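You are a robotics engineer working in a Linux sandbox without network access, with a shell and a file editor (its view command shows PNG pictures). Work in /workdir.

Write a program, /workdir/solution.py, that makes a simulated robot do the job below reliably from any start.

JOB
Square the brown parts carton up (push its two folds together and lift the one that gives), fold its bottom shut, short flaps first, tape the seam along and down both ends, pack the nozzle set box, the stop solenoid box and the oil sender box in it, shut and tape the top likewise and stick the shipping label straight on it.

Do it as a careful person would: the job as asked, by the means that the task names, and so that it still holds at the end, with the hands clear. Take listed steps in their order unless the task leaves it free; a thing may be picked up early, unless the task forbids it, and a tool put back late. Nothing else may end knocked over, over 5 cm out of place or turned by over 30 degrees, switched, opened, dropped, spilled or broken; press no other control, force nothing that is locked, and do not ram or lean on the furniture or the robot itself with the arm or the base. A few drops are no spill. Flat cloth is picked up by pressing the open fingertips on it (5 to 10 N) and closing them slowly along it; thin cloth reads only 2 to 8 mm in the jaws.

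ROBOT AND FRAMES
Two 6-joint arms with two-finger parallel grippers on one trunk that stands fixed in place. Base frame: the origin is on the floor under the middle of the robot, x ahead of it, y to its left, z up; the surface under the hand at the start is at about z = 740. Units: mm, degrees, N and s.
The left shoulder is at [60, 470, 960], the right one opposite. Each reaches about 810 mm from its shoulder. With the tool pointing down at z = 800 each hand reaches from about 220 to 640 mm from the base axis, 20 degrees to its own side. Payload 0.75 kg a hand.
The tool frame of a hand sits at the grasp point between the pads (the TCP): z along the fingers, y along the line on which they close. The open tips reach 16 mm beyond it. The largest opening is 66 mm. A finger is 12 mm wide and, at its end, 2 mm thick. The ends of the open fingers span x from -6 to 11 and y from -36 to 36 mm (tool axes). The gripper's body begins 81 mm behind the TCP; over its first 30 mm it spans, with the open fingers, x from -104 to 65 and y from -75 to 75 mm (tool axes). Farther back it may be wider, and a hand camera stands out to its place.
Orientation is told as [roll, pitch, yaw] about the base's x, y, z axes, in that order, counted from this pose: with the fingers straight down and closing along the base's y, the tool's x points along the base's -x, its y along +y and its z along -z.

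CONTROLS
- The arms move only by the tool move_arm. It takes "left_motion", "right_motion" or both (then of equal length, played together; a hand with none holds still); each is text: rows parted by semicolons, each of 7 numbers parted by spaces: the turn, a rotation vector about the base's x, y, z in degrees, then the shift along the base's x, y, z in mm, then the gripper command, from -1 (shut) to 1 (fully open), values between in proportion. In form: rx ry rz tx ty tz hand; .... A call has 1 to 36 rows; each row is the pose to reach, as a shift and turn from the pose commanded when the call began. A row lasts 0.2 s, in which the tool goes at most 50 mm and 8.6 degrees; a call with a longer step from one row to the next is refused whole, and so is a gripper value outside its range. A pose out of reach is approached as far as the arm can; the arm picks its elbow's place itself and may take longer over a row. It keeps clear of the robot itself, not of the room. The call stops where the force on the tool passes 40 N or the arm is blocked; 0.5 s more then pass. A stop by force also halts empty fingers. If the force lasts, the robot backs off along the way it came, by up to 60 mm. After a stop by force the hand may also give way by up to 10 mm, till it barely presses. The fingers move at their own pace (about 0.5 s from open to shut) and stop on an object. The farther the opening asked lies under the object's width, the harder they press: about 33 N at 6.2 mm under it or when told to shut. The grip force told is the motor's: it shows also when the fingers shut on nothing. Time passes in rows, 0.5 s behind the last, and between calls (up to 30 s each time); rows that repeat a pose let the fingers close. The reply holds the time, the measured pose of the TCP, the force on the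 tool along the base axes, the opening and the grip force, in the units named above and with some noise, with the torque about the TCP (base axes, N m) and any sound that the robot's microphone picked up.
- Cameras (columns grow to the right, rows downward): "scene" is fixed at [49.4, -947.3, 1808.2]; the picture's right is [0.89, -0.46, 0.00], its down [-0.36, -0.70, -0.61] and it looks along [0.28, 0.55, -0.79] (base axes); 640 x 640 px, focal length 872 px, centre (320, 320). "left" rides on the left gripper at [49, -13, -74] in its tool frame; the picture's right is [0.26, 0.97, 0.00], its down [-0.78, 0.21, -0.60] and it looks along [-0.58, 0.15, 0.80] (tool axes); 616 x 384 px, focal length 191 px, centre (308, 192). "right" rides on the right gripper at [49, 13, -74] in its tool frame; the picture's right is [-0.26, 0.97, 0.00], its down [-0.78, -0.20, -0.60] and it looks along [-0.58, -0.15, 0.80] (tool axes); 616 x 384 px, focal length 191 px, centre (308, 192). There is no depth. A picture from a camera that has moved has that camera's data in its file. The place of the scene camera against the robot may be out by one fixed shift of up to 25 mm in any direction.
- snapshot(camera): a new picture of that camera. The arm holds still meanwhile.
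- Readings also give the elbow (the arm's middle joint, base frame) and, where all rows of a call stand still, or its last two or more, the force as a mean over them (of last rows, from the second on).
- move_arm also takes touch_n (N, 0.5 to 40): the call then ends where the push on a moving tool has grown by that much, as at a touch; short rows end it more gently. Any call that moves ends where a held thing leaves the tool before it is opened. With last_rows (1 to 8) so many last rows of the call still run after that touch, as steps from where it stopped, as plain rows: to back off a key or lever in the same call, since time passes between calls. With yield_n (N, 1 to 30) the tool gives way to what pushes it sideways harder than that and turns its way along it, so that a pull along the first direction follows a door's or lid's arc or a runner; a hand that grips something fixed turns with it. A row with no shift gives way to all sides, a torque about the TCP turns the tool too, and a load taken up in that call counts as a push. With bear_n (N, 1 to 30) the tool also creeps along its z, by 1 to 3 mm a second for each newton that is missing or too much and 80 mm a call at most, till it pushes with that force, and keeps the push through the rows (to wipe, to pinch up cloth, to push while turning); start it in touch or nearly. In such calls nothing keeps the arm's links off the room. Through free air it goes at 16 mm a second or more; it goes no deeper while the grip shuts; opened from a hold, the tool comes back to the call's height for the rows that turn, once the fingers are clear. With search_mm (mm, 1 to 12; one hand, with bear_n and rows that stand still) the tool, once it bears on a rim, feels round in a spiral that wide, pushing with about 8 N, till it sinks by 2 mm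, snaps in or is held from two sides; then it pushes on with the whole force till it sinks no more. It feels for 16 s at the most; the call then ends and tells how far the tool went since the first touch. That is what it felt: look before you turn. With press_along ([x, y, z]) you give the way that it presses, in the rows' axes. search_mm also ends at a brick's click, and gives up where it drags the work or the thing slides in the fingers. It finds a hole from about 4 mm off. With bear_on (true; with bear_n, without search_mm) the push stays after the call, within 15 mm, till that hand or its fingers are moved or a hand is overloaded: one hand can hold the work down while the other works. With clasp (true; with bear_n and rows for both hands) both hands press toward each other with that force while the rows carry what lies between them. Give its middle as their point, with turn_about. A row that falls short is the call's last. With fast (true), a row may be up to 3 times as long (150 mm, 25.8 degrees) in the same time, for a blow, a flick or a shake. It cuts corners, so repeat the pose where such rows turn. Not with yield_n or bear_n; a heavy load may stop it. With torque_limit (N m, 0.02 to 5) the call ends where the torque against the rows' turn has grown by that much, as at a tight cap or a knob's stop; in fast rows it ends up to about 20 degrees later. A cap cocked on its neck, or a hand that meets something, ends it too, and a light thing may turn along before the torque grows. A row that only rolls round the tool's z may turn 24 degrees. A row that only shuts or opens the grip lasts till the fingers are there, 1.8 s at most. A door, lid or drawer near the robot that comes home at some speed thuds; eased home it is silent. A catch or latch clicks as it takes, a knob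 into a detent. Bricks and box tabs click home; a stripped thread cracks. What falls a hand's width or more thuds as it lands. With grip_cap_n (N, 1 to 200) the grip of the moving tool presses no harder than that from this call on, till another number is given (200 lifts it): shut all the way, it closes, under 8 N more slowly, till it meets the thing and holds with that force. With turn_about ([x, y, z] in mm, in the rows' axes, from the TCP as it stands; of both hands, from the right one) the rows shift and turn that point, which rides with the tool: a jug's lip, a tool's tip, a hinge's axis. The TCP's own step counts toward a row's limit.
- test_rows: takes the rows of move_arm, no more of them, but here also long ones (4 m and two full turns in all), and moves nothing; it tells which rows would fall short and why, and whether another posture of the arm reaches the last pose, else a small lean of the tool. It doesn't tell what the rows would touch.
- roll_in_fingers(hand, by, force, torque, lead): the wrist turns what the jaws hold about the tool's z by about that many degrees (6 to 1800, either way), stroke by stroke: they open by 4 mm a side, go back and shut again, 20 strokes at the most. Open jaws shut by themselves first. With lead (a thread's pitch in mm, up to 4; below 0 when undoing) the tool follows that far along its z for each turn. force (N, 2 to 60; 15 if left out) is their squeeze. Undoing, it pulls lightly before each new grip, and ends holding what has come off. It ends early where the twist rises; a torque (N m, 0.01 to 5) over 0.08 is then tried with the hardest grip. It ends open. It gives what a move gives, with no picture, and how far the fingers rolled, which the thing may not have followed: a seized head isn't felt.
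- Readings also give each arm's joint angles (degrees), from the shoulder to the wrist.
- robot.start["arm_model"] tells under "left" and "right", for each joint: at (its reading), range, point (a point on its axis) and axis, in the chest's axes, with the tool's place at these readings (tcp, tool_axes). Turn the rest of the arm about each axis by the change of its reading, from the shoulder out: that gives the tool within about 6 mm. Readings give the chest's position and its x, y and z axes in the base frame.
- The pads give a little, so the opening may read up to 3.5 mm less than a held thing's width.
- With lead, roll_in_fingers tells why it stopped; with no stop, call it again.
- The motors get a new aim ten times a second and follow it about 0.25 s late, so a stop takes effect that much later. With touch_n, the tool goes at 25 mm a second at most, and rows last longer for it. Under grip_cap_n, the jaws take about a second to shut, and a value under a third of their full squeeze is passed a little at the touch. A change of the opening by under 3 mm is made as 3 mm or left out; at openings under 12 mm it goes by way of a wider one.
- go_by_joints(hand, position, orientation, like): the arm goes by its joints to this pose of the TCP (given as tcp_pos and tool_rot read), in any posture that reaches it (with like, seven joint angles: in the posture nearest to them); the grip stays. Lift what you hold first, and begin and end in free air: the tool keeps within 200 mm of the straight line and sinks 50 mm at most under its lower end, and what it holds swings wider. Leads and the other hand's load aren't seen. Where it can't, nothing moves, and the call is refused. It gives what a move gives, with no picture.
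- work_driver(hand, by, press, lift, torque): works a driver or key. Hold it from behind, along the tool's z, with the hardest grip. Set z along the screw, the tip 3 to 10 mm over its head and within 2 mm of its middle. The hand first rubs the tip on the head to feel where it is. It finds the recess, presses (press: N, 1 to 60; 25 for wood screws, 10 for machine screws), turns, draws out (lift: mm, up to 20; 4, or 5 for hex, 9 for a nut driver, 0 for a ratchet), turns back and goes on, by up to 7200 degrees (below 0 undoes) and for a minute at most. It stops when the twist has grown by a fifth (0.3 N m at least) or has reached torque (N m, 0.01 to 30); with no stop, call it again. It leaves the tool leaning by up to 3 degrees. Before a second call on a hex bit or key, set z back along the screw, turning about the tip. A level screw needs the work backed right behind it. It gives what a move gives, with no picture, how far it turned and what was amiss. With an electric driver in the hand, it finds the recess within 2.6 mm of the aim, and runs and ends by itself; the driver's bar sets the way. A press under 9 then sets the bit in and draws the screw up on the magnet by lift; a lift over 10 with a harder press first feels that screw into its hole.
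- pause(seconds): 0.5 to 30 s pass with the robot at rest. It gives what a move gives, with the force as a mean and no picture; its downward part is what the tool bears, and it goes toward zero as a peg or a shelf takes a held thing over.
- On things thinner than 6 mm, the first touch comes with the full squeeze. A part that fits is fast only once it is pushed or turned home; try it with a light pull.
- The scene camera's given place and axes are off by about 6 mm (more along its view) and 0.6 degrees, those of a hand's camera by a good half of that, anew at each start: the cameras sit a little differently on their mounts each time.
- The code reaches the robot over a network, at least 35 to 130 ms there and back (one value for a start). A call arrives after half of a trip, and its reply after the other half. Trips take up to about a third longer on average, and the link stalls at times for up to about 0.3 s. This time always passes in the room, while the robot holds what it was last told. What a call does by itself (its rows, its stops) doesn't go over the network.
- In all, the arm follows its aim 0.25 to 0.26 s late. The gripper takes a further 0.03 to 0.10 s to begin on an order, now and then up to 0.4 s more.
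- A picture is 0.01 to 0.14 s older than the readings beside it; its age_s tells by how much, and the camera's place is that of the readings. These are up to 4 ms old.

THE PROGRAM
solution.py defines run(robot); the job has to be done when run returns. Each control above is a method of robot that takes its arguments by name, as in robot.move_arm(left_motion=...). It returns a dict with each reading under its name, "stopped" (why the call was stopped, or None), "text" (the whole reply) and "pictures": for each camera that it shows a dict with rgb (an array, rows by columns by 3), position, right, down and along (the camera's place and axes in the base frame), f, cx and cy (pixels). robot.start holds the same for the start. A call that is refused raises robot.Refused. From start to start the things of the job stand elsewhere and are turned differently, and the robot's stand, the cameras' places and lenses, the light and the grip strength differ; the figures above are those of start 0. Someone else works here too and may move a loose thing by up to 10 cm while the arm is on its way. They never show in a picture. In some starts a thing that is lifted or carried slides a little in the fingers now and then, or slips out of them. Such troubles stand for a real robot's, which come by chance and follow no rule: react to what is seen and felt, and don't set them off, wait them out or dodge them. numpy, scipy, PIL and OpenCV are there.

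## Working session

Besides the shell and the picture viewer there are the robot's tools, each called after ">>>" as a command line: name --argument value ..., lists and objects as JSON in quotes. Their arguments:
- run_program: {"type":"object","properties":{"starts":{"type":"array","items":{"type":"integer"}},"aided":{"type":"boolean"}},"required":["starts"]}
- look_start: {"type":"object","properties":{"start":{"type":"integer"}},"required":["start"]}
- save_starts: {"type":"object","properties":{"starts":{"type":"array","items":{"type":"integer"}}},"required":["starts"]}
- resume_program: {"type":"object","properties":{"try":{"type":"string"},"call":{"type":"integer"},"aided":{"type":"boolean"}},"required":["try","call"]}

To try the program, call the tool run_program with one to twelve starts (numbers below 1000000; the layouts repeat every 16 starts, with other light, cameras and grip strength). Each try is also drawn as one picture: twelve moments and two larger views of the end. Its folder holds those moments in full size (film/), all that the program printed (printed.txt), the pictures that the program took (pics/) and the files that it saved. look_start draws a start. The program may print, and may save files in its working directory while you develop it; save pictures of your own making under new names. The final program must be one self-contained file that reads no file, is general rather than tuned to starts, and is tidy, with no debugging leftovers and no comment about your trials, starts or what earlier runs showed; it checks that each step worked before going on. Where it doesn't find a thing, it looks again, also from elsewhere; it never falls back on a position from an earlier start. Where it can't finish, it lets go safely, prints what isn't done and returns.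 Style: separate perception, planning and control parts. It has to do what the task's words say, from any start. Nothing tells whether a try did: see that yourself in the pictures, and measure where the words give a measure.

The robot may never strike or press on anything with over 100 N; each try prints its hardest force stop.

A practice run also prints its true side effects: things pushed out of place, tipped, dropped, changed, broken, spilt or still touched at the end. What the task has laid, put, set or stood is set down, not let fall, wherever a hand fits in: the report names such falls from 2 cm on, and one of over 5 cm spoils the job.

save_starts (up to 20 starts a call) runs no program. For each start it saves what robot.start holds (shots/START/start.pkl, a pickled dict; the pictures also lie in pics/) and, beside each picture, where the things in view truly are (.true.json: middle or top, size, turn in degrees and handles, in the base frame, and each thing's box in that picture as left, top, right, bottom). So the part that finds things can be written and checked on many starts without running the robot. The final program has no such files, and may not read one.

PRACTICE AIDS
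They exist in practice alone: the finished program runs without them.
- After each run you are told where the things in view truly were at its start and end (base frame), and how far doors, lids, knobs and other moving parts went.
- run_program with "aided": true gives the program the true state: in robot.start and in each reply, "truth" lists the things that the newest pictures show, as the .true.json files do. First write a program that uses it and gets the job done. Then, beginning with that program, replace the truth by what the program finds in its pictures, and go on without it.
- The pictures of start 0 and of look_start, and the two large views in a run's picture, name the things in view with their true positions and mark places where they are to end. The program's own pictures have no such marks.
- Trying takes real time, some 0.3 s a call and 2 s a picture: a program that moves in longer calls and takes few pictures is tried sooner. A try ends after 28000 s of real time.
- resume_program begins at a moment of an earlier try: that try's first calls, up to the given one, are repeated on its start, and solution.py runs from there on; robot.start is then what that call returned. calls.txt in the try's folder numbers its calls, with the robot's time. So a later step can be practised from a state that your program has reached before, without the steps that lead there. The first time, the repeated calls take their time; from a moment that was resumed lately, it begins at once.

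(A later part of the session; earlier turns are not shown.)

```bash
cd /workdir; wc -l src/*.py; cat src/job.py
```

```text
   181 src/ctl.py
   172 src/dev.py
   155 src/geo.py
   773 src/job.py
   581 src/plan.py
   541 src/see.py
   166 src/things.py
  2569 total


# ======================================================================================
# The job: getting about and looking, which every step needs
# ======================================================================================

class Unfinished(Exception):
    """The job can't go on."""


def attempts(failure, count=3):
    """Counts the tries at a step, which leaves the loop once it is seen to have worked."""
    yield from range(count)
    raise Unfinished(failure)


class Worker:
    """The robot, and what it knows of the bench."""

    def __init__(self, robot):
        self.rig = Rig(robot)
        self.left, self.right = self.rig.left, self.rig.right
        self.eyes, self.poses, self.doubted = None, {}, set()
        self.taping_place = self.packing_place = self.gun_home = None
        self.tube = self.tipped = self.standing = None
        self.top = UPRIGHT_TOP
        self.put_down = None

    @property
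    def mouth(self):
        return on_bench(self.standing, self.top)

    @property
    def clear_level(self):
        """The height at which the fingertips pass over everything."""
        return self.top + FLAP + 45

    def room(self, but, standing=None):
        """What a hand that goes for this thing has to keep clear of, now or once the carton stands somewhere."""
        standing = self.standing if standing is None else standing
        if standing is None:
            return room_of(self.poses, *(name for name in self.poses if name != but))
        others = (name for name in self.poses if name not in (but, CARTON))
        return room_of(self.poses, *others) + [standing_obstacle(standing)]

    def both(self, pose_of, frame, *steps, **options):
        """Both hands go through poses that mirror each other."""
        self.rig.move(**{hand: [pose_of(frame, hand, *step) for step in steps] for hand in HANDS}, **options)

    def rise(self, *hands):
        low = {hand: raised(hand, self.rig.arms[hand].goal, self.clear_level) for hand in hands
               if self.rig.arms[hand].goal[0][2] < self.clear_level - 5}
        if low:
            self.rig.move(free=True, **low)

    def hop(self, **poses):
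        """Up, across and down to the given poses. A hand that is not named goes to its rest; None keeps it still."""
        poses = {hand: pose for hand, pose in {**REST, **poses}.items() if pose is not None}
        moving = {hand: pose for hand, pose in poses.items()
                  if steps_needed(self.rig.arms[hand].goal, pose, 8, 3) > 1 or pose is not REST[hand]}
        for _ in range(2):
            self.rise(*moving)
            if not moving or self.rig.travel(**{hand: raised(hand, pose, self.clear_level) for hand, pose in moving.items()}):
                break
        low = {hand: pose for hand, pose in moving.items() if pose[0][2] < self.clear_level}
        if low:
            self.rig.move(free=True, **low)

    def check_grip(self, hand, width):
        if not -12 < self.rig.arms[hand].width - width < 11:
            raise Mishap(f"the {hand} hand doesn't hold what it should")

    def lower(self, *hands):
        """Lowers a load till it touches down."""
        self.rig.move(step=5, touch_n=10, **{hand: lifted(self.rig.arms[hand].goal, -130) for hand in hands})

    def let_go(self):
        """Puts down what is held, opens the hands and draws them back along the fingers."""
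        put_down, self.put_down = self.put_down, None
        with contextlib.suppress(Mishap):
            if put_down:
                put_down()
        for hand, arm in self.rig.arms.items():
            with contextlib.suppress(Mishap):
                if arm.p[2] < self.clear_level + 60:
                    self.rig.move(dwell=2, grip_cap_n=200, **{hand: (None, None, min(FULL_OPENING, arm.width + 16))})
                    back = within_reach(hand, arm.p - 110 * arm.R[:, 2] + 10 * Z, arm.R)
                    self.rig.move(step=20, free=True, **{hand: (back, arm.R)})

    @contextlib.contextmanager
    def careful(self):
        """After a mishap the hands let go safely, so that the step can look and try again."""
        try:
            yield
        except Mishap:
            self.let_go()
        self.put_down = None

    def pictures(self, *cameras):
        return [self.eyes.picture(shot) for shot in self.rig.shoot(*cameras)]

    def view(self, **poses):
        self.hop(**{hand: raised(hand, pose, self.clear_level) for hand, pose in poses.items()})

    def look(self, target, finder, skew=0.0):
        """Looks at a place from more and more sides till the finder gives something."""
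        pictures = []
        for variant in range(3):
            with self.careful():
                self.view(**side_views(vec(*target), variant, skew))
            pictures += self.pictures(*HANDS, "scene")
            found = finder(pictures)
            if found is not None:
                return found
        return None

    def overview(self, variant):
        shots = []
        for i, poses in enumerate(survey_poses(variant)):
            self.view(**poses)
            shots += self.rig.shoot(*HANDS, *["scene"] * (i % 4 == 0))
        return shots

    def screened(self, pictures, name):
        """The pictures without what the feeder and the standing carton may hide of a thing."""
        parts = on_table([(None, FEEDER)], *self.poses[LABEL])
        if self.standing is not None:
            parts += standing_carton(self.top)(self.standing)
        level = max(solid[:, 2].max() for _, solid in MODELS[name](self.poses[name]))
        return [picture.hide([solid for _, solid in parts], level) for picture in pictures]

    def locate(self, name):
        """Finds a thing on the table near where it was last seen, else anywhere."""
        last = self.poses[name]
        pose = self.look((*last[:2], TABLE), lambda pictures: FINDERS[name](self.screened(pictures, name), around(last, 180)))
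        for variant in attempts(f"the {name} is nowhere to be seen"):
            if pose is None:
                pose = FINDERS[name](self.screened(map(self.eyes.picture, self.overview(variant)), name))
            if pose is not None:
                self.poses[name] = pose
                return pose

    def glance(self, name, *hands):
        """The thing's pose as seen from where the hands hover; None unless it has hardly changed."""
        last = self.poses[name]
        pose = sure(Fit(MODELS[name], last, (8, 8, 5), self.screened(self.pictures(*hands, "scene"), name)), 0.4)
        return pose if pose is not None and near(pose, last, 15, 12) else None

    def confirm(self, name, *hands):
        """Makes sure that nobody has moved a thing. One that had to be looked for just now is taken to be there."""
        pose = self.glance(name, *hands)
        if pose is None and name not in self.doubted:
            self.doubted.add(name)
            raise Mishap(f"the {name} has been moved")
        self.doubted.discard(name)
        return self.poses[name] if pose is None else pose

    def sees_standing(self, top, guesses):
        """The hands look from opposite corners, so that each sees one short flap against the table."""
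        found = self.look((*guesses[0][:2], top - 50), lambda pictures: find_standing_carton(pictures, top, guesses), 48)
        if found is not None:
            self.top, self.standing = top, found
        return found is not None

    def see_carton(self, place=None, flaps=None):
        """Finds the standing carton, which may have gone to a place, and each flap to an angle. Gives their angles."""
        places = [self.standing[:3]] + [place] * (place is not None)
        before = self.standing[3:].clip(None, 90)
        angles = product(*map(set, zip(before, before if flaps is None else flaps)))
        guesses = [vec(*where, *some) for where in places for some in angles]
        if not self.sees_standing(self.top, guesses):
            raise Unfinished("the carton isn't standing where it should")
        return self.standing[3:]


def survey(worker):
    """Finds everything, calibrates the arms and cameras on it, and chooses where to work."""
    for variant in range(3):
        shots = worker.overview(variant)
        eyes = worker.eyes = Eyes(shots)
        eyes.calibrate(shots, [(flat_carton, spot_flat_carton([eyes.picture(shot) for shot in shots]))])
        found = find_everything([eyes.picture(shot) for shot in shots])
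        if CARTON in found:
            fit = eyes.calibrate(shots, [(MODELS[name], pose) for name, pose in found.items()])
            worker.poses.update(zip(found, fit.values.reshape(-1, 3)))
            if len(worker.poses) == len(FINDERS) and fit.agreement > 0.75:
                for hand, arm in worker.rig.arms.items():
                    arm.correct(eyes.offsets[hand])
                worker.taping_place, worker.packing_place = taping_place(worker.poses), packing_place(worker.poses)
                return
    raise Unfinished("not all things are seen clearly")


# ======================================================================================
# The job: picking things up and setting them down
# ======================================================================================

def take_box(worker, name, hold):
    hand, rig = hold.hand, worker.rig
    worker.hop(**{hand: raised(hand, box_grip(name, worker.poses[name], hold, 85), 0)})
    pose = worker.poses[name] = worker.confirm(name, hand)
    rig.settle(**{hand: box_grip(name, pose, hold, 35)})
    rig.move(step=12, **{hand: box_grip(name, pose, hold)})
    if norm(rig.arms[hand].lag()) > 9:
        raise Mishap(f"a finger has landed on the {name}")
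    rig.move(dwell=3, **{hand: (None, None, 0)})
    worker.check_grip(hand, BOXES[name][2])
    worker.put_down = functools.partial(return_box, worker, name, hold)


def set_box_down(worker, name, spot, hold):
    hand, level, move = hold.hand, hold._replace(roll=0), worker.rig.move
    move(step=15, **{hand: box_grip(name, spot, level, lift=10, opening=0)})
    move(step=5, **{hand: box_grip(name, spot, level, lift=-4, opening=0)})
    move(dwell=2, **{hand: box_grip(name, spot, level, lift=-1)})
    worker.poses[name], worker.put_down = spot, None
    move(step=20, free=True, **{hand: raised(hand, box_grip(name, spot, level, 85), 0)})


def return_box(worker, name, hold):
    worker.check_grip(hold.hand, BOXES[name][2])
    worker.hop(**{hold.hand: box_grip(name, worker.poses[name], hold._replace(roll=0), lift=40, opening=0)})
    set_box_down(worker, name, worker.poses[name], hold)


def move_box(worker, name, spot_cost):
    """Carries a box to the spot on the table that costs least."""
    for _ in attempts(f"the {name} can't be moved", 6):
        room = worker.room(name)
        hold, spot = plan_carry(name, worker.poses[name], room, spot_cost)
        with worker.careful():
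            take_box(worker, name, hold)
            worker.rig.move(step=25, free=True, **{hold.hand: carrying_way(name, worker.poses[name], spot, hold, room)})
            worker.check_grip(hold.hand, BOXES[name][2])
            set_box_down(worker, name, spot, hold)
        if near(worker.locate(name), spot, 20, 180) and hold.hand == "left":
            return


def grab_gun(worker):
    """Picks the gun up by its handle."""
    move, arm = worker.rig.move, worker.right
    worker.hop(right=gun_grip(handy(worker.poses[GUN]), 130))
    pose = worker.poses[GUN] = worker.confirm(GUN, "right")
    if worker.gun_home is None:
        worker.gun_home = pose
    move(right=gun_grip(handy(pose), 45), step=15, free=True)
    worker.rig.settle(right=gun_grip(handy(pose), 45))
    move(right=gun_grip(handy(pose)), step=10, free=True)
    move(right=(None, None, 0), dwell=5)
    worker.check_grip("right", GUN_HANDLE_WIDTH)
    worker.put_down = functools.partial(lay_gun, worker, pose)
    move(right=(arm.p + 150 * Z, None), step=15, free=True)


def lay_gun(worker, spot):
    move, arm, pose = worker.rig.move, worker.right, handy(spot)
    worker.check_grip("right", GUN_HANDLE_WIDTH)
    worker.hop(right=gun_grip(pose, lift=130, opening=0))
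    move(right=gun_grip(pose, lift=40, opening=0), step=15, free=True)
    worker.check_grip("right", GUN_HANDLE_WIDTH)
    move(right=gun_grip(pose, lift=-4, opening=0), step=5)
    move(right=(None, None, 50), dwell=3)
    worker.poses[GUN], worker.put_down = pose, None
    move(right=(arm.p + 15 * Z, None), step=10)
    move(right=(arm.p + 130 * Z, None), step=20, free=True)


def move_gun(worker, spot):
    for _ in attempts("the tape gun can't be moved"):
        with worker.careful():
            grab_gun(worker)
            lay_gun(worker, spot)
        if near(worker.locate(GUN), spot, 30, 22):
            return


def clear_space(worker, space):
    """Also moves the boxes that would be hard to get at once the carton stands beside them."""
    for name in sorted(BOXES, key=lambda name: -worker.poses[name][1]):
        pose, later = worker.poses[name], worker.room(name, worker.packing_place)
        if in_the_way(name, pose, space) or packing_hold(name, pose, later)[1] > 40:
            move_box(worker, name, parking_cost(name, space, later))
    if in_the_way(GUN, worker.poses[GUN], space):
        move_gun(worker, gun_parking(worker.poses[GUN], space))


# ======================================================================================
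# The job: squaring the carton up
# ======================================================================================

def slide_flat_carton(worker):
    """Makes room, and slides the flat carton to where both hands can get at its folds."""
    rig, arms, place = worker.rig, worker.rig.arms, squaring_place(worker.poses)
    for attempt in attempts("the flat carton doesn't slide to its place", 8):
        start, tolerance = worker.poses[CARTON], 8 * 1.2 ** attempt
        clear_space(worker, np.vstack([squaring_space(start, place), work_space(worker.taping_place, worker.packing_place)]))
        if near(start, place, tolerance, tolerance / 2.5):
            return
        ways, end = sliding_stroke(start, place, worker.room(CARTON))
        with worker.careful():
            worker.hop(**{hand: raised(hand, lifted(way[0], 130), 0) for hand, way in ways.items()})
            worker.confirm(CARTON, *ways)
            rig.move(free=True, **{hand: lifted(way[0], 12) for hand, way in ways.items()})
            depths = {hand: rig.press(hand, way[0], -Z, 4) for hand, way in ways.items()}
            rig.move(step=15, dwell=2, **{hand: [lifted(pose, -depths[hand]) for pose in way] for hand, way in ways.items()})
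            rig.move(step=5, dwell=1, **{hand: (arms[hand].goal[0] + 0.8 * arms[hand].lag() * (1, 1, 0),) for hand in ways})
            rig.move(step=10, free=True, **{hand: (arms[hand].p + 15 * Z,) for hand in ways})
< truncated lines 318-459 >
...=================================================================
# The job: folding the flaps
# ======================================================================================

def fold_ends(worker):
    """Pushes both short flaps in and creases them against their walls; by those, draws the carton to its place."""
    gap = 29 if worker.top == UPRIGHT_TOP else 0
    pinch = 3 + 0.9 * gap, -30, gap
    for attempt in attempts("the short flaps don't stay folded", 4):
        mouth, goal = worker.mouth, on_bench(worker.taping_place, worker.top)
        with worker.careful():
            worker.hop(**{hand: end_folder(mouth, hand, -16, 88, 6) for hand in HANDS})
            worker.both(end_folder, mouth, (-16, 45, 6), step=15, free=True)
            worker.both(end_folder, mouth, (10, 40, 60), (28, 30, 60), (38, 10, 60), (38, -28, 60), step=8)
            worker.both(end_folder, mouth, pinch, step=5, dwell=10, grip_cap_n=15)
            worker.both(end_folder, goal, pinch, step=6, swing=2, dwell=15 if gap else 5)
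            worker.both(end_folder, goal, (34, -28, 60), dwell=2, grip_cap_n=200)
            worker.both(end_folder, goal, (34, 20, 60), (34, 90, 60), step=20, free=True)
        flaps = worker.see_carton(worker.taping_place, (90, 90, *worker.standing[5:]))
        if min(flaps[:2]) > 55 and near(worker.standing, worker.taping_place, 12 + 6 * attempt, 5 + 2 * attempt):
            return


FOLDING_WAY = (12, 46), (24, 41), (35, 26), (42, 11), (45, -4)
LIFTING_WAY = (-88, 2, 35), (-58, 6, 35), (-45, 34, 30), (-20, 46)


def fold_sides_together(worker):
    mouth = worker.mouth
    worker.hop(**{hand: side_folder(mouth, hand, -25, 92) for hand in HANDS})
    worker.both(side_folder, mouth, (-25, 46), step=15, free=True)
    worker.both(side_folder, mouth, *FOLDING_WAY, step=7, dwell=10)


def fold_sides_singly(worker):
    """The right hand keeps both short flaps down till the first long one lies over them."""
    move = worker.rig.move
    left, right = (functools.partial(side_folder, worker.mouth, hand) for hand in HANDS)
    worker.hop(left=left(-90, 60, 35), right=right(42, 100, 22, FULL_OPENING))
    move(left=left(*LIFTING_WAY[0]), right=right(42, -16, 22, FULL_OPENING), step=12)
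    move(left=[left(*step) for step in LIFTING_WAY[1:] + FOLDING_WAY], step=8)
    move(right=[right(42, 60), right(-90, 60, 35), right(*LIFTING_WAY[0])], step=25, free=True)
    move(right=[right(*step) for step in LIFTING_WAY[1:] + FOLDING_WAY], step=8, dwell=10)


def fold_sides(worker):
    """Creases the long flaps over the short ones. They spring halfway back, and are held down for the tape."""
    for attempt in attempts("the long flaps don't fold"):
        with worker.careful():
            (fold_sides_singly if attempt or worker.top == UPRIGHT_TOP else fold_sides_together)(worker)
            worker.both(side_folder, worker.mouth, (40, 20), (25, 60), (0, 90), step=20, free=True)
        if min(worker.see_carton(flaps=(90, 90, 45, 45))[2:]) > 22:
            return


def spread_sides(worker):
    """Bends the long flaps outwards, to make room for a hand."""
    for _ in attempts("the long flaps don't stay open"):
        both = functools.partial(worker.both, side_folder, worker.mouth)
        with worker.careful():
            worker.hop(**{hand: side_folder(worker.mouth, hand, 18, 100) for hand in HANDS})
            both((18, 52), step=15, free=True)
            both((-10, 50), (-35, 37), (-48, 12), (-48, -3), (-44, -20), step=8, dwell=10)
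            both((-40, 15), (-25, 55), (-15, 110), step=20, free=True)
        if max(worker.see_carton(flaps=(0, 0, -60, -60))[2:]) < -45:
            return


# ======================================================================================
# The job: taping
# ======================================================================================

def take_gun(worker):
    """Picks the gun up and sees how it sits in the hand."""
    grab_gun(worker)
    arm, pictures = worker.right, []
    for poses in gun_showings(worker.mouth):
        worker.check_grip("right", GUN_HANDLE_WIDTH)
        worker.hop(**poses)
        pictures += [picture.relative_to(arm.p, arm.R) for picture in worker.pictures("left", "scene")]
    slip = find_held_gun(pictures)
    if slip is None:
        raise Mishap("the gun isn't seen in the hand")
    gun = HeldGun(slip)
    worker.put_down = functools.partial(put_gun_down, worker, gun)
    if norm(slip[:3]) > 25 or norm(slip[3:]) > 12:
        raise Mishap("the gun sits badly in the hand")
    return gun


def roll(worker, gun, *steps, **options):
    worker.rig.move(right=[gun.rolling(worker.mouth, *step) for step in steps], **{"step": 5, "swing": 4, **options})
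    worker.check_grip("right", GUN_HANDLE_WIDTH)


def tape_far_half(worker, gun):
    """Up the far wall, pressing till the tape is heard to take, and along the seam. The left hand holds both flaps shut."""
    mouth, rig = worker.mouth, worker.rig
    rig.travel(left=seam_holder(mouth, -30, 85))
    rig.move(left=seam_holder(mouth, -30, 50), free=True)
    rig.move(left=seam_holder(mouth, -30, 5), step=8)
    rig.press("left", seam_holder(mouth, -30, 0), -Z, 14)
    roll(worker, gun, (140, 40, 10), (130, -40, 10), step=25, free=True)
    rig.sounds.clear()
    for along in (74, 66, 58):
        roll(worker, gun, (100, -40, 10), (along, -40, 10), (along, -18, 10))
        if "rip" in rig.sounds:
            break
    roll(worker, gun, *OVER_FAR_EDGE)


def tape_near_half(worker, gun):
    """With the left hand beside the tape: on along the seam and down the near wall, where a tilt cuts the tape."""
    mouth, rig = worker.mouth, worker.rig
    rig.move(left=[seam_holder(mouth, -35, 15), seam_holder(mouth, -70, 70)], step=15, free=True)
    rig.move(left=[edge_holder(mouth, 150, 70), edge_holder(mouth, 100, 50), edge_holder(mouth, 45, 30)], free=True)
    rig.press("left", edge_holder(mouth, 45, 0), -Z, 14)
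    over = gun.through_straight_wrist(mouth, 25, 25)
    rig.move(right=[gun.rolling(mouth, 25, 25, 0), over[0]], step=20, swing=5, free=True)
    rig.move(right=over[1:], step=45, swing=8.1, free=True)
    roll(worker, gun, (32, 22, -55), step=20, free=True)
    roll(worker, gun, *ALONG_NEAR_HALF)
    roll(worker, gun, *ROUND_NEAR_EDGE, step=3)
    roll(worker, gun, *DOWN_NEAR_END, step=4, swing=3)
    roll(worker, gun, (-145, 70, -30), step=20, free=True)
    rig.move(left=edge_holder(mouth, 75, 60), step=20, free=True)


def put_gun_down(worker, gun):
    """Turns the wrist back, if it is turned over, and lays the gun where it was taken from."""
    mouth, move, arm = worker.mouth, worker.rig.move, worker.right
    worker.check_grip("right", GUN_HANDLE_WIDTH)
    worker.hop(right=None)
    low = 70 - mouth.local(arm.p + arm.R @ gun.roller)[2]
    if low > 10:
        move(right=lifted(arm.goal, low), step=20, free=True)
    if arm.joints[4] < 0:
        over = gun.through_straight_wrist(mouth, -20, 80)
        move(right=over[-1], step=30, swing=5, free=True)
        move(right=over[-2::-1], step=45, swing=8.1, free=True)
        move(right=gun.rolling(mouth, -20, 80, 0), free=True)
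    move(right=(arm.goal[0] - 130 * mouth.y, None), free=True)
    lay_gun(worker, worker.poses[GUN])


def is_taped(worker):
    pictures = []
    for poses in tape_views(worker.mouth):
        worker.hop(**poses)
        pictures += worker.pictures(*HANDS, "scene")
        if tape_is_whole(pictures, worker.mouth):
            return True
    return False


def tape_seam(worker):
    """The strip has to look whole, and to have been heard to be cut only once."""
    for _ in attempts("the tape doesn't cover the seam and both ends", 5):
        worker.locate(GUN)
        with worker.careful():
            gun = take_gun(worker)
            tape_far_half(worker, gun)
            tape_near_half(worker, gun)
            put_gun_down(worker, gun)
        if min(worker.see_carton(flaps=SHUT)[2:]) > 65 and worker.rig.sounds.count("snap") < 2 and is_taped(worker):
            return


def return_gun(worker):
    if not near(worker.locate(GUN), worker.gun_home, 30, 22):
        move_gun(worker, worker.gun_home)


# ======================================================================================
# The job: packing
# ======================================================================================

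def lower_into_carton(worker, name, hold):
    move, width = worker.rig.move, BOXES[name][2]
    inside = functools.partial(in_carton, name, worker.mouth, hold)
    move(left=box_grip(name, worker.poses[name], hold, lift=40, opening=0), step=15, free=True)
    worker.check_grip("left", width)
    worker.hop(left=inside(190))
    worker.rig.settle(left=inside(150))
    worker.check_grip("left", width)
    if not move(left=[inside(45), inside(10)], step=5, touch_n=16) and worker.left.p[2] > inside(20)[0][2]:
        raise Mishap(f"the {name} meets something on its way in")
    move(left=inside(-4), step=5, dwell=1)
    worker.check_grip("left", width)
    move(left=inside(-2, width + 10), dwell=2)
    worker.put_down = None
    move(left=[inside(45, width + 10), inside(190, width + 10)], step=20, free=True)


def is_packed(worker, name):
    """Looks into the carton, and for the box elsewhere if it isn't seen there."""
    worker.see_carton()
    worker.hop(left=inside_view(worker.mouth))
    if shows_through(worker.pictures("left", "scene"), worker.mouth, BOXES[name][0]):
        return True
    return (np.abs(worker.mouth.local(vec(*worker.locate(name)[:2], 0))[:2]) < (HALF_LENGTH, HALF_WIDTH)).all()


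def pack(name, worker):
    worker.locate(name)
    for _ in attempts(f"the {name} doesn't get into the carton", 5):
        room = worker.room(name)
        if packing_hold(name, worker.poses[name], room)[1] > 45:
            move_box(worker, name, lambda spot: 2 * packing_hold(name, spot, room)[1])
        hold, _ = packing_hold(name, worker.poses[name], room)
        with worker.careful():
            take_box(worker, name, hold)
            lower_into_carton(worker, name, hold)
        if is_packed(worker, name):
            del worker.poses[name]
            return


# ======================================================================================
# The job: the label
# ======================================================================================

def take_label(worker, hold):
    """Pinches the label's free corner and lifts it straight off the feeder."""
    rig = worker.rig
    watch = side_views(vec(*worker.poses[LABEL][:2], TABLE))["right"]
    worker.hop(left=label_grip(worker.poses[LABEL], LABEL_LEVEL + 20, hold, 60, 30), right=raised("right", watch, worker.clear_level))
    worker.confirm(LABEL, "right")
    grip = functools.partial(label_grip, worker.poses[LABEL], hold=hold)
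    rig.settle(left=grip(LABEL_LEVEL, back=30, opening=30))
    rig.move(left=grip(LABEL_LEVEL, opening=30), step=8, free=True)
    rig.settle(left=grip(LABEL_LEVEL, opening=30))
    rig.move(left=(None, None, 0), dwell=4)
    rig.move(left=grip(LABEL_LEVEL + 30), step=3, free=True)
    rig.move(left=grip(LABEL_LEVEL + 110), step=15, free=True)


def aim_label(worker, hold):
    """Holds the label over its place. Gives the pose to aim at for it to land there, however it sits in the fingers."""
    mouth, place = worker.mouth, label_place(worker.mouth)
    hover, pictures = label_grip(place, worker.top + 45, hold), []
    for view in held_label_views(mouth):
        worker.hop(left=None, right=view)
        if not pictures:
            worker.rig.move(left=[lifted(hover, 40), hover], step=25, free=True)
        worker.rig.settle(left=hover)
        pictures += worker.pictures("right", "scene")
        seen = find_held_label(pictures, place, worker.top + 45, hold.tilt) if len(pictures) > 2 else None
        if seen is not None:
            return corrected(place, seen)
    raise Mishap("the label isn't in the hand")


def press_label(worker, along, opening):
    worker.rig.move(right=label_presser(worker.mouth, along, 10, opening), free=True)
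    worker.rig.press("right", label_presser(worker.mouth, along, 0, opening), -Z, 6)


def lay_label(worker, aim, hold):
    """The right hand sticks the far half down, so that the left one can slip out from under the near corner."""
    rig, mouth = worker.rig, worker.mouth
    level = worker.top + label_rest(hold)
    rig.settle(left=label_grip(aim, worker.top + 38, hold))
    rig.move(left=label_grip(aim, level, hold), step=3, dwell=1)
    rig.travel(right=label_presser(mouth, 28, 70, 26))
    press_label(worker, 28, 26)
    rig.move(left=label_grip(aim, level + 3, hold, 0, 10), dwell=3)
    rig.move(left=label_grip(aim, level, hold, 50, 10), step=4)
    worker.hop(right=None)
    for along in (18, 6, -6, -18):
        rig.move(right=lifted(worker.right.goal, 18), step=10, free=True)
        press_label(worker, along, 48)
    rig.move(right=lifted(worker.right.goal, 40), step=10, free=True)


def stick_label(worker):
    for _ in attempts("the label doesn't get on to the carton", 4):
        hold = label_hold(worker.locate(LABEL))
        with worker.careful():
            take_label(worker, hold)
            lay_label(worker, aim_label(worker, hold), hold)
        worker.see_carton()
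        place = label_place(worker.mouth)
        seen = worker.look((*place[:2], worker.top), lambda pictures: find_stuck_label(pictures, place, worker.top))
        if seen is not None:
            if not near(seen, place, 25, 6):
                raise Unfinished("the label has gone on crooked")
            return


# ======================================================================================
# The job, step by step
# ======================================================================================

STEPS = [("find the things", survey),
         ("square the carton up", square_carton),
         ("stand it bottom up", stand_upturned),
         ("fold the bottom's short flaps", fold_ends),
         ("fold the bottom's long flaps", fold_sides),
         ("tape the bottom", tape_seam),
         ("tip the carton over", tip_over),
         ("stand it upright", stand_upright),
         ("open its top", spread_sides),
         *((f"pack the {name}", functools.partial(pack, name)) for name in BOXES),
         ("fold the top's short flaps", fold_ends),
         ("fold the top's long flaps", fold_sides),
         ("tape the top", tape_seam),
         ("stick the label on", stick_label),
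         ("put the tape gun back", return_gun)]


def run(robot):
    worker = Worker(robot)
    for index, (_, step) in enumerate(STEPS):
        try:
            step(worker)
        except Exception as trouble:
            worker.let_go()
            print(f"Stopped: {trouble}. Not done: " + "; ".join(title for title, _ in STEPS[index:]) + ".")
            break
    else:
        print("The carton is packed, taped and labelled.")
    with contextlib.suppress(Mishap):
        worker.hop()
```

```bash
cd /workdir; cat src/ctl.py; cat src/dev.py
```

```text
# ======================================================================================
# Control
# ======================================================================================

ROWS_PER_CALL, ROW_SHIFT, ROW_TURN = 36, 49.0, 8.4


class Mishap(Exception):
    """Something has gone wrong that another try may put right."""


def between(a, b, share):
    """The pose that lies a share of the way from pose a to pose b."""
    return a[0] + (b[0] - a[0]) * share, from_rotvec(rotvec(b[1] @ a[1].T) * share) @ a[1]


def steps_needed(a, b, shift, angle):
    return max(1, math.ceil(norm(b[0] - a[0]) / shift), math.ceil(norm(rotvec(b[1] @ a[1].T)) / angle))


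class Arm:
    """One arm: what it reads, where it is meant to be, and the command that brings it there."""

    def __init__(self, name, reply):
        self.name, self.offsets = name, np.zeros(6)
        self.read(reply)
        self.opening = min(FULL_OPENING, self.width)
        self.lead = vec(0, 0.1, 0.1, 0, 0, 0)
        self.rebase()

    def read(self, reply):
        R = from_rpy(reply[self.name + "_tool_rot"])
        self.told = vec(*reply[self.name + "_tcp_pos"]) + TIP * R[:, 2], R
        self.force = vec(*reply[self.name + "_ft_force"])
        self.width = reply[self.name + "_gripper_width"]
        angles = reply[self.name + "_joint angles"]
        self.joints = nearest_joints(self.name, *self.told, vec(*angles[:2], *angles[3:])) + self.offsets
        self.p, self.R = forward_kinematics(self.name, self.joints)

    def correct(self, offsets):
        """From now on, poses are true ones: the joints stand by `offsets` off their readings."""
        self.joints, self.offsets = self.joints + offsets - self.offsets, offsets
        self.p, self.R = forward_kinematics(self.name, self.joints)
        self.rebase()

    def command_for(self, q, lead):
        sag, trail = joint_give(q)
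        return forward_kinematics(self.name, q - self.offsets - sag + trail * lead)

    def rebase(self):
        """In free air: takes the pose as read for the goal, and infers the command from it."""
        self.goal, self.goal_joints = (self.p, self.R), self.joints
        self.command = self.command_for(self.joints, self.lead)

    def halted(self):
        """After a stop the robot commands the pose at which it stands."""
        sag, trail = joint_give(self.joints)
        self.lead = np.clip(sag / trail, -1, 1)
        self.goal, self.goal_joints = (self.p, self.R), self.joints
        self.command = self.told

    def aim(self, pose):
        """The command for the next goal: each joint is led by as much as friction holds it back."""
        q = nearest_joints(self.name, *pose, self.goal_joints)
        self.lead = np.clip(self.lead + (q - self.goal_joints) / 0.12, -1, 1)
        self.goal, self.goal_joints = pose, q
        return self.command_for(q, self.lead)

    def lag(self):
        return self.goal[0] - self.p


class Rig:
    """Both arms and the cameras. A waypoint is (position, orientation, opening); None keeps a part."""

    def __init__(self, robot):
        self.robot, self.reply, self.sounds = robot, robot.start, []
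        self.arms = {name: Arm(name, robot.start) for name in HANDS}
        self.left, self.right = self.arms["left"], self.arms["right"]

    def take(self, reply):
        self.reply = reply
        self.sounds += re.findall(r"\w+", " ".join(re.findall(r"heard:(.*)", reply["text"])))
        for arm in self.arms.values():
            arm.read(reply)

    def shoot(self, *cameras):
        arms = {name: (arm.joints - arm.offsets, arm.width) for name, arm in self.arms.items()}
        return [Shot(camera, self.robot.snapshot(camera=camera)["pictures"][camera], arms) for camera in cameras]

    def move(self, left=None, right=None, step=40.0, swing=7.0, dwell=0, free=False, **options):
        """Straight moves through waypoints, `step` mm and `swing` degrees a row. False if cut short."""
        routes = {name: route if isinstance(route, list) else [route]
                  for name, route in (("left", left), ("right", right)) if route is not None}
        last = {name: (*self.arms[name].goal, self.arms[name].opening) for name in routes}
        paths = {name: [] for name in routes}
        for i in range(max(map(len, routes.values()))):
            ends = {}
            for name, route in routes.items():
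                given = (*route[min(i, len(route) - 1)], None, None)
                ends[name] = tuple(old if new is None else new for new, old in zip(given, last[name]))
            n = max(steps_needed(last[name], ends[name], step, swing) for name in routes)
            for name, end in ends.items():
                paths[name] += [(*between(last[name], end, k / n), end[2]) for k in range(1, n + 1)]
            last = ends
        return self.follow({name: path + path[-1:] * dwell for name, path in paths.items()}, free, **options)

    def travel(self, left=None, right=None):
        """A move through free air in which every joint turns evenly."""
        ends = {name: end for name, end in (("left", left), ("right", right)) if end is not None}
        lines, n = {}, 1
        for name, end in ends.items():
            first = self.arms[name].goal_joints
            lines[name] = first, easy_joints(name, end[0], end[1]) - first
            poses = [forward_kinematics(name, first + lines[name][1] * k / 12) for k in range(13)]
            n = max(n, *(steps_needed(a, b, 44 / 12, 7.6 / 12) for a, b in zip(poses, poses[1:])))
        return self.follow({name: [(*forward_kinematics(name, first + change * k / n), ends[name][2])
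                                   for k in range(1, n + 1)] for name, (first, change) in lines.items()}, True)

    def settle(self, tolerance=1.5, **poses):
        """In free air: corrects until the hands read the given poses."""
        for _ in range(4):
            if all(norm(self.arms[name].p - pose[0]) < tolerance for name, pose in poses.items()):
                return
            self.move(free=True, **poses)

    def press(self, hand, pose, way, lag, most=25.0):
        """Moves through a pose and on along a way till the hand trails by `lag`. Gives how far on that was."""
        depth = lag
        while self.move(step=4, dwell=1, **{hand: (pose[0] + depth * way, *pose[1:])}) and depth < most:
            missing = lag - self.arms[hand].lag() @ way
            if missing < 1.5:
                break
            depth += min(missing, lag)
        return depth

    def follow(self, paths, free, **options):
        """Plays rows of poses. Only a stop for something that left the fingers is passed over."""
        while any(paths.values()):
            rows, owners = {name: [] for name in paths}, []
            last = {name: self.arms[name].command for name in paths}
            for i in range(len(next(iter(paths.values())))):
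                aims = {name: self.arms[name].aim(path[i][:2]) for name, path in paths.items()}
                n = max(steps_needed(last[name], aims[name], ROW_SHIFT, ROW_TURN) for name in paths)
                for name, aim in aims.items():
                    rows[name] += [(*between(last[name], aim, k / n), paths[name][i][2]) for k in range(1, n + 1)]
                last, owners = aims, owners + [i] * n
            played = len(owners)
            for first in range(0, len(owners), ROWS_PER_CALL):
                if not self.send({name: part[first:first + ROWS_PER_CALL] for name, part in rows.items()}, options):
                    slip = re.search(r"row (\d+).*left the tool", self.reply["stopped"] or "")
                    if not slip:
                        return False
                    played = min(played, first + int(slip[1]))
                    break
            paths = {name: path[owners[played - 1] + 1:] for name, path in paths.items()}
        if free:
            for name in paths:
                self.arms[name].rebase()
        return True

    def send(self, rows, options):
        motions = {}
        for name, part in rows.items():
            p0, R0 = self.arms[name].command
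            motions[name + "_motion"] = ";".join(
                " ".join("%.3f" % v for v in (*rotvec(R @ R0.T), *(p - p0 - TIP * (R - R0)[:, 2]),
                                              2 * opening / FULL_OPENING - 1)) for p, R, opening in part)
        self.take(self.robot.move_arm(**motions, **options))
        stop = self.reply["stopped"]
        done = not stop and "out of reach" not in self.reply["text"]
        for name, part in rows.items():
            arm = self.arms[name]
            arm.command, arm.opening = part[-1][:2], part[-1][2]
            if not done:
                arm.halted()
        if stop and "left the tool" not in stop and "touch_n" not in options:
            raise Mishap("a hand has run into something")
        return done


# ---- dev only
import pickle, time
np.set_printoptions(precision=1,suppress=True,linewidth=150)
_LOG=open('log.txt','w')
def log(*a):
    _LOG.write(' '.join(str(x) for x in a)+'\n'); _LOG.flush()
def fm(v,k=0): return ','.join('%.*f'%(k,x) for x in v)
_N=[0]; TRUTH={}; _SHOTS=open('shots.pkl','wb')
_send0=Rig.send
def _send(s,rows,options):
    ok=_send0(s,rows,options); _N[0]+=1
    if not ok: log('  STOP#%d'%_N[0],str(s.reply['stopped'])[:70],[l[:160] for l in s.reply['text'].split('\n') if 'out of reach' in l])
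    snd=[l for l in s.reply['text'].split('\n') if 'sound' in l.lower() or 'heard' in l.lower()]
    if snd: log('  SND#%d'%_N[0],snd)
    return ok
Rig.send=_send
_aim0=Arm.aim; _W={}
def _aim(s,pose):
    c=_aim0(s,pose); q=s.goal_joints-s.offsets; sl=reach_left(s.name,*pose)
    if (sl<6 or (q<JOINT_RANGE[:,0]+1).any() or (q>JOINT_RANGE[:,1]-1).any()) and _W.get(s.name)!=_N[0]:
        _W[s.name]=_N[0]; log('  IKWARN#%d'%_N[0],s.name,q.round(),round(sl))
    return c
Arm.aim=_aim
def _shoot(s,*cams):
    arms={n:(a.joints-a.offsets,a.width) for n,a in s.arms.items()}; out=[]
    for c in cams:
        rep=s.robot.snapshot(camera=c); _N[0]+=1; d=rep['pictures'][c]; out.append(Shot(c,d,arms))
        T={t['name'].replace('brown parts ',''):t for t in rep.get('truth',[])}
        for t in T.values(): t['n']=_N[0]
        TRUTH.update(T)
        pickle.dump((_N[0],c,{**d,'rgb':cv2.imencode('.png',d['rgb'])[1]},arms,T),_SHOTS); _SHOTS.flush()
    return out
Rig.shoot=_shoot
def show(r,tag='',hands='lr'):
    o='#%d %s'%(_N[0],tag)
    for a in r.arms.values():
        if a.name[0] in hands: o+=' |%s p%s e%s F%s w%.0f'%(a.name[0],fm(a.p),fm(-a.lag()),fm(a.force),a.width)
    log(o)
def truth(r,cam='scene'):
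    if cam: r.shoot(cam)
    return {k:t for k,t in TRUTH.items() if t['n']>=_N[0]-(0 if cam else 2)}
def state(r,cam='scene',watch=('carton',)):
    T=truth(r,cam); o=[]
    for n,t in T.items():
        if 'now' in t and ('flap' in n and abs(t['now'])>2 or 'left wall' in n): o.append('%s=%.0f'%(''.join(w[0] for w in n.split()[1:]),t['now']))
    for n in watch:
        if n in T: o.append('%s(%d,%d,%d)y%dt%d'%(n.split()[-1].upper(),*T[n]['centre'],T[n]['yaw'],T[n]['tilt']))
    log('    ',' '.join(sorted(o))); return T

def dbg(s,tag='',cam='scene'):
    show(s.rig,tag); state(s.rig,cam)
def _wrap(cls,name,after=None,res=True):
    f=getattr(cls,name) if cls else globals()[name]
    def g(*a,**k):
        r=f(*a,**k)
        log('#%d'%_N[0],name,*[x.split()[0] if isinstance(x,str) else '%s/%d/%d/%d/%d'%(x[0][0],*x[1:]) for x in a if isinstance(x,(str,Hold))],*([fm(r) if isinstance(r,(np.ndarray,LabelHold)) else r] if res else []),after(r,*a) if after else ''); return r
    setattr(cls,name,g) if cls else globals().__setitem__(name,g)
TN={CARTON:'carton',GUN:'blue tape gun',LABEL:'shipping label'}
def perr(name,p):
    t=TRUTH.get(TN.get(name,name))
    if t is None or p is None: return ''
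    return 'err %s,%.0f'%(fm(p[:2]-t['centre'][:2]),wrap(p[2]-t['yaw']-90*(name==LABEL),180))+(' tilt%d'%t['tilt'] if name in BOXES and t['tilt']>3 else '')
import sys, types, traceback
_M=sys.modules['sol']=types.ModuleType('sol')
for _k,_c in list(globals().items()):
    if isinstance(_c,type) and _c.__module__==__name__: _c.__module__='sol'; setattr(_M,_k,_c)
def true_carton(s):
    if not TRUTH: return ''
    n=max(t['n'] for t in TRUTH.values()); T={k:t for k,t in TRUTH.items() if t['n']>=n-2}
    W={k.split()[1]:vec(*t['centre']) for k,t in T.items() if k.endswith('wall')}
    if 'carton' in T: W['front']=vec(*T['carton']['centre'])
    o=''
    if 'front' in W and 'back' in W: o='%s,%.0f'%(fm(((W['front']+W['back'])/2)[:2]),wrap(heading(W['front']-W['back'])+90,180))
    elif 'left' in W and 'right' in W: o='%s,%.0f'%(fm(((W['left']+W['right'])/2)[:2]),wrap(heading(W['left']-W['right']),180))
    side='bottom' if s.top>900 or s.standing is None else 'top'
    return 'true '+o+' '+' '.join(sorted('%s%.0f'%(k.split()[1][0] if 'flap' in k else 'w',t['now']) for k,t in T.items() if side+' flap' in k or k.endswith('left wall')))
def boxes(s):
    m=s.mouth; return ' '.join('%s(%s)y%dt%d'%(n[:4],fm(m.local(vec(*TRUTH[n]['centre']))),wrap(TRUTH[n]['yaw']-m.yaw-90,180),TRUTH[n]['tilt']) for n in BOXES if n in TRUTH and TRUTH[n]['n']>_N[0]-4 and norm(m.local(vec(*TRUTH[n]['centre']))[:2])<120)
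def label_truth(s):
    t=TRUTH.get('shipping label'); m=s.mouth
    return 'true %s y%.0f t%d'%(fm(m.local(vec(*t['centre']))),wrap(t['yaw']+90-m.yaw,180),t['tilt']) if t else ''
def roll_dbg(s,gun,step):
    m=s.mouth; a=s.right; T=truth(s.rig); g=T.get('blue tape gun'); o=''
    if g and 'handles' in g:
        c=m.local(vec(*g['centre'])); d=m.local(vec(*g['handles'][0]))-c
        lean=math.degrees(math.atan2(d[0],d[2]))+10.66; side=math.degrees(math.asin(d[1]/94.6))
        G=turn(X,-side)@np.column_stack([-Z,X,-Y])@turn(Z,-lean); o='true %s lean %.0f side %.0f'%(fm(c+G@GUN_ROLLER),lean,side)
    log('#%d'%_N[0],' roll',fm(step),'read',fm(m.local(a.p+a.R@gun.roller)),o,'F',fm(a.force@m.R),'C',fm(m.local(vec(*T['carton']['centre']))) if 'carton' in T else '')
def _mishap(s,text):
    Exception.__init__(s,text); log('  MISHAP#%d'%_N[0],text,'<',*['%s:%d'%(f.name,f.lineno) for f in traceback.extract_stack()[:-1] if f.name not in ('move','follow','send','g','_send','<lambda>')][-2:])
Mishap.__init__=_mishap
_wrap(Worker,'locate',lambda r,s,n:perr(n,r)); _wrap(Worker,'glance',lambda r,s,n,*h:perr(n,r))
_wrap(Worker,'sees_standing',lambda r,s,*a:(fm(s.standing) if r else 'NOT SEEN')+' '+true_carton(s),False)
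_wrap(None,'see_tube',lambda r,s,*a:fm(s.tube)+' '+true_carton(s),False)
_wrap(None,'see_tipped',lambda r,s,*a:fm(s.tipped) if r else 'NOT SEEN',False)
_wrap(None,'plan_carry',lambda r,*a:'%s to %s'%(fm(a[1]),fm(r[1])),False)
_wrap(None,'take_box',lambda r,s,n,h:'w%.0f'%s.rig.arms[h.hand].width,False)
_wrap(None,'find_held_gun'); _wrap(None,'is_taped'); _wrap(None,'is_packed',lambda r,s,n:boxes(s)); _wrap(None,'label_hold')
_wrap(None,'aim_label',lambda r,s,h:fm(r-label_place(s.mouth))+' '+label_truth(s),False); _wrap(None,'find_stuck_label',lambda r,p,place,t:fm(r-place) if r is not None else None,False)
_press0=Rig.press
def _press(s,hand,pose,way,lag,most=25.0):
    d=_press0(s,hand,pose,way,lag,most)
    if lag>=10: log('#%d'%_N[0],'press',hand[0],'lag%d depth%.0f F%.0f'%(lag,d,-s.arms[hand].force@way))
    return d
Rig.press=_press
class Stop(Exception): pass
def trace(w,cams=('scene',),info=None,n=999):
    """snapshot and log after every call, in the mouth's frame"""
    send=Rig.send; left=[n]
    def g(s,rows,options):
        try: return send(s,rows,options)
        finally:
            m=w.mouth if w.standing is not None else Frame((0,0,0),0); k=_N[0]; s.shoot(*cams)
            fn=[f for f in traceback.extract_stack() if f.name not in ('move','follow','send','g','_send','_press','press','travel','settle','both','roll','hop','rise')][-1]
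            log('#%d'%k,fn.name[:8],*['%s p%s e%s F%s w%.0f'%(h[0],fm(m.local(a.p)),fm(-a.lag()@m.R),fm(a.force@m.R),a.width) for h,a in s.arms.items() if h in rows],info(w) if info else true_carton(w))
            left[0]-=1
            if left[0]<=0: Rig.send=send; raise Unfinished('trace over')
    Rig.send=g
def gun_truth(w):
    g=TRUTH.get('blue tape gun'); m=w.mouth
    if not g or 'handles' not in g or g['n']<_N[0]-1: return ''
    c=m.local(vec(*g['centre'])); d=m.local(vec(*g['handles'][0]))-c
    lean=math.degrees(math.atan2(d[0],d[2]))+10.66; side=math.degrees(math.asin(d[1]/94.6))
    G=turn(X,-side)@np.column_stack([-Z,X,-Y])@turn(Z,-lean); return 'roller %s l%.0f s%.0f'%(fm(c+G@GUN_ROLLER),lean,side)
def drive(robot,resume=None,last=99,hook=None,only=None):
    w=Worker(robot); first=0
    if resume:
        run,first=resume; d=pickle.load(open('/workdir/runs/%s/ck%d.pkl'%(run,first),'rb'))
        _N[0]=d.pop('_N'); w.__dict__.update(d); w.rig.robot=robot; w.rig.reply=robot.start; w.rig.sounds=[]
    if hook: hook(w)
    steps=STEPS
    if only: steps=(steps*3)[:first]+[(f.__name__,f) for f in only]
    for i in range(first,len(steps)+1):
        w.put_down=None; w.rig.robot=None; rep=w.rig.reply; w.rig.reply=None
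        pickle.dump({**w.__dict__,'_N':_N[0]},open('ck%d.pkl'%i,'wb')); w.rig.robot=robot; w.rig.reply=rep
        log('== ck%d @%d t=%s'%(i,_N[0],rep.get('t')),getattr(steps[i][1],'__name__','pack') if i<len(steps) else 'END')
        if i>last or i==len(steps): break
        try: steps[i][1](w)
        except (Unfinished,Mishap) as e: log('UNFINISHED',e); break
        except Exception: log(traceback.format_exc()[-900:]); break
        if i==0: log('#',*[n[:3]+' '+fm(p)+' '+perr(n,p)+' |' for n,p in w.poses.items()],fm(w.taping_place),fm(w.packing_place))
        if i==15: log('#',label_truth(w))
        if i==16: w.hop()
    return w
_travel0=Rig.travel
def _travel(s,left=None,right=None):
    for h,e in (('left',left),('right',right)):
        if e is None: continue
        a=s.arms[h].goal_joints; b=easy_joints(h,e[0],e[1]); z=[forward_kinematics(h,a+(b-a)*k/12)[0][2] for k in range(13)]
        if min(z)<min(z[0],z[-1])-22 or b[4]<-45: log('  DIP',h[0],fm(a),'>',fm(b),'%d/%d/%d'%(z[0],min(z),z[-1]),[f.name for f in traceback.extract_stack() if f.name not in ('hop','view','_travel','g','look')][-1])
    return _travel0(s,left,right)
Rig.travel=_travel
def auto_resume(robot,*cands):
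    t=robot.start['t']; best=None
    for run,k in cands:
        m=re.search(r'== ck%d @(\d+) t=([\d.]+)'%k,open('/workdir/runs/%s/log.txt'%run).read()); d=abs(float(m[2])+0.8-t)
        if best is None or d<best[0]: best=(d,run,k)
    log('resume',best); return best[1:]
def edge_trace(stop=True,which=None):
    global roll
    roll0=roll
    def roll(w,gun,*steps,**o):
        if steps[0] not in (which or (ROUND_NEAR_EDGE[0],DOWN_NEAR_END[0])): return roll0(w,gun,*steps,**o)
        out=[]
        for s in steps:
            roll0(w,gun,s,**o); snd=re.findall('snap|rip',' '.join(l for l in w.rig.reply['text'].split('\n') if 'heard' in l)); w.rig.shoot(*(('right','left') if s[0] in (32,-92,-126) else ()),'scene'); g=gun_truth(w).split()
            rd=w.mouth.local(w.right.p+w.right.R@gun.roller)
            out.append('%s[%s]>%s%s'%(fm(s[:2]),fm(rd[::2]),g[1]+g[2] if g else '?',''.join(x[0].upper() for x in snd)))
        log('  EDGE',' '.join(out),'|',fm(w.standing[:3]),true_carton(w))
        if stop and steps[0]==DOWN_NEAR_END[0]: raise Unfinished('x')
```

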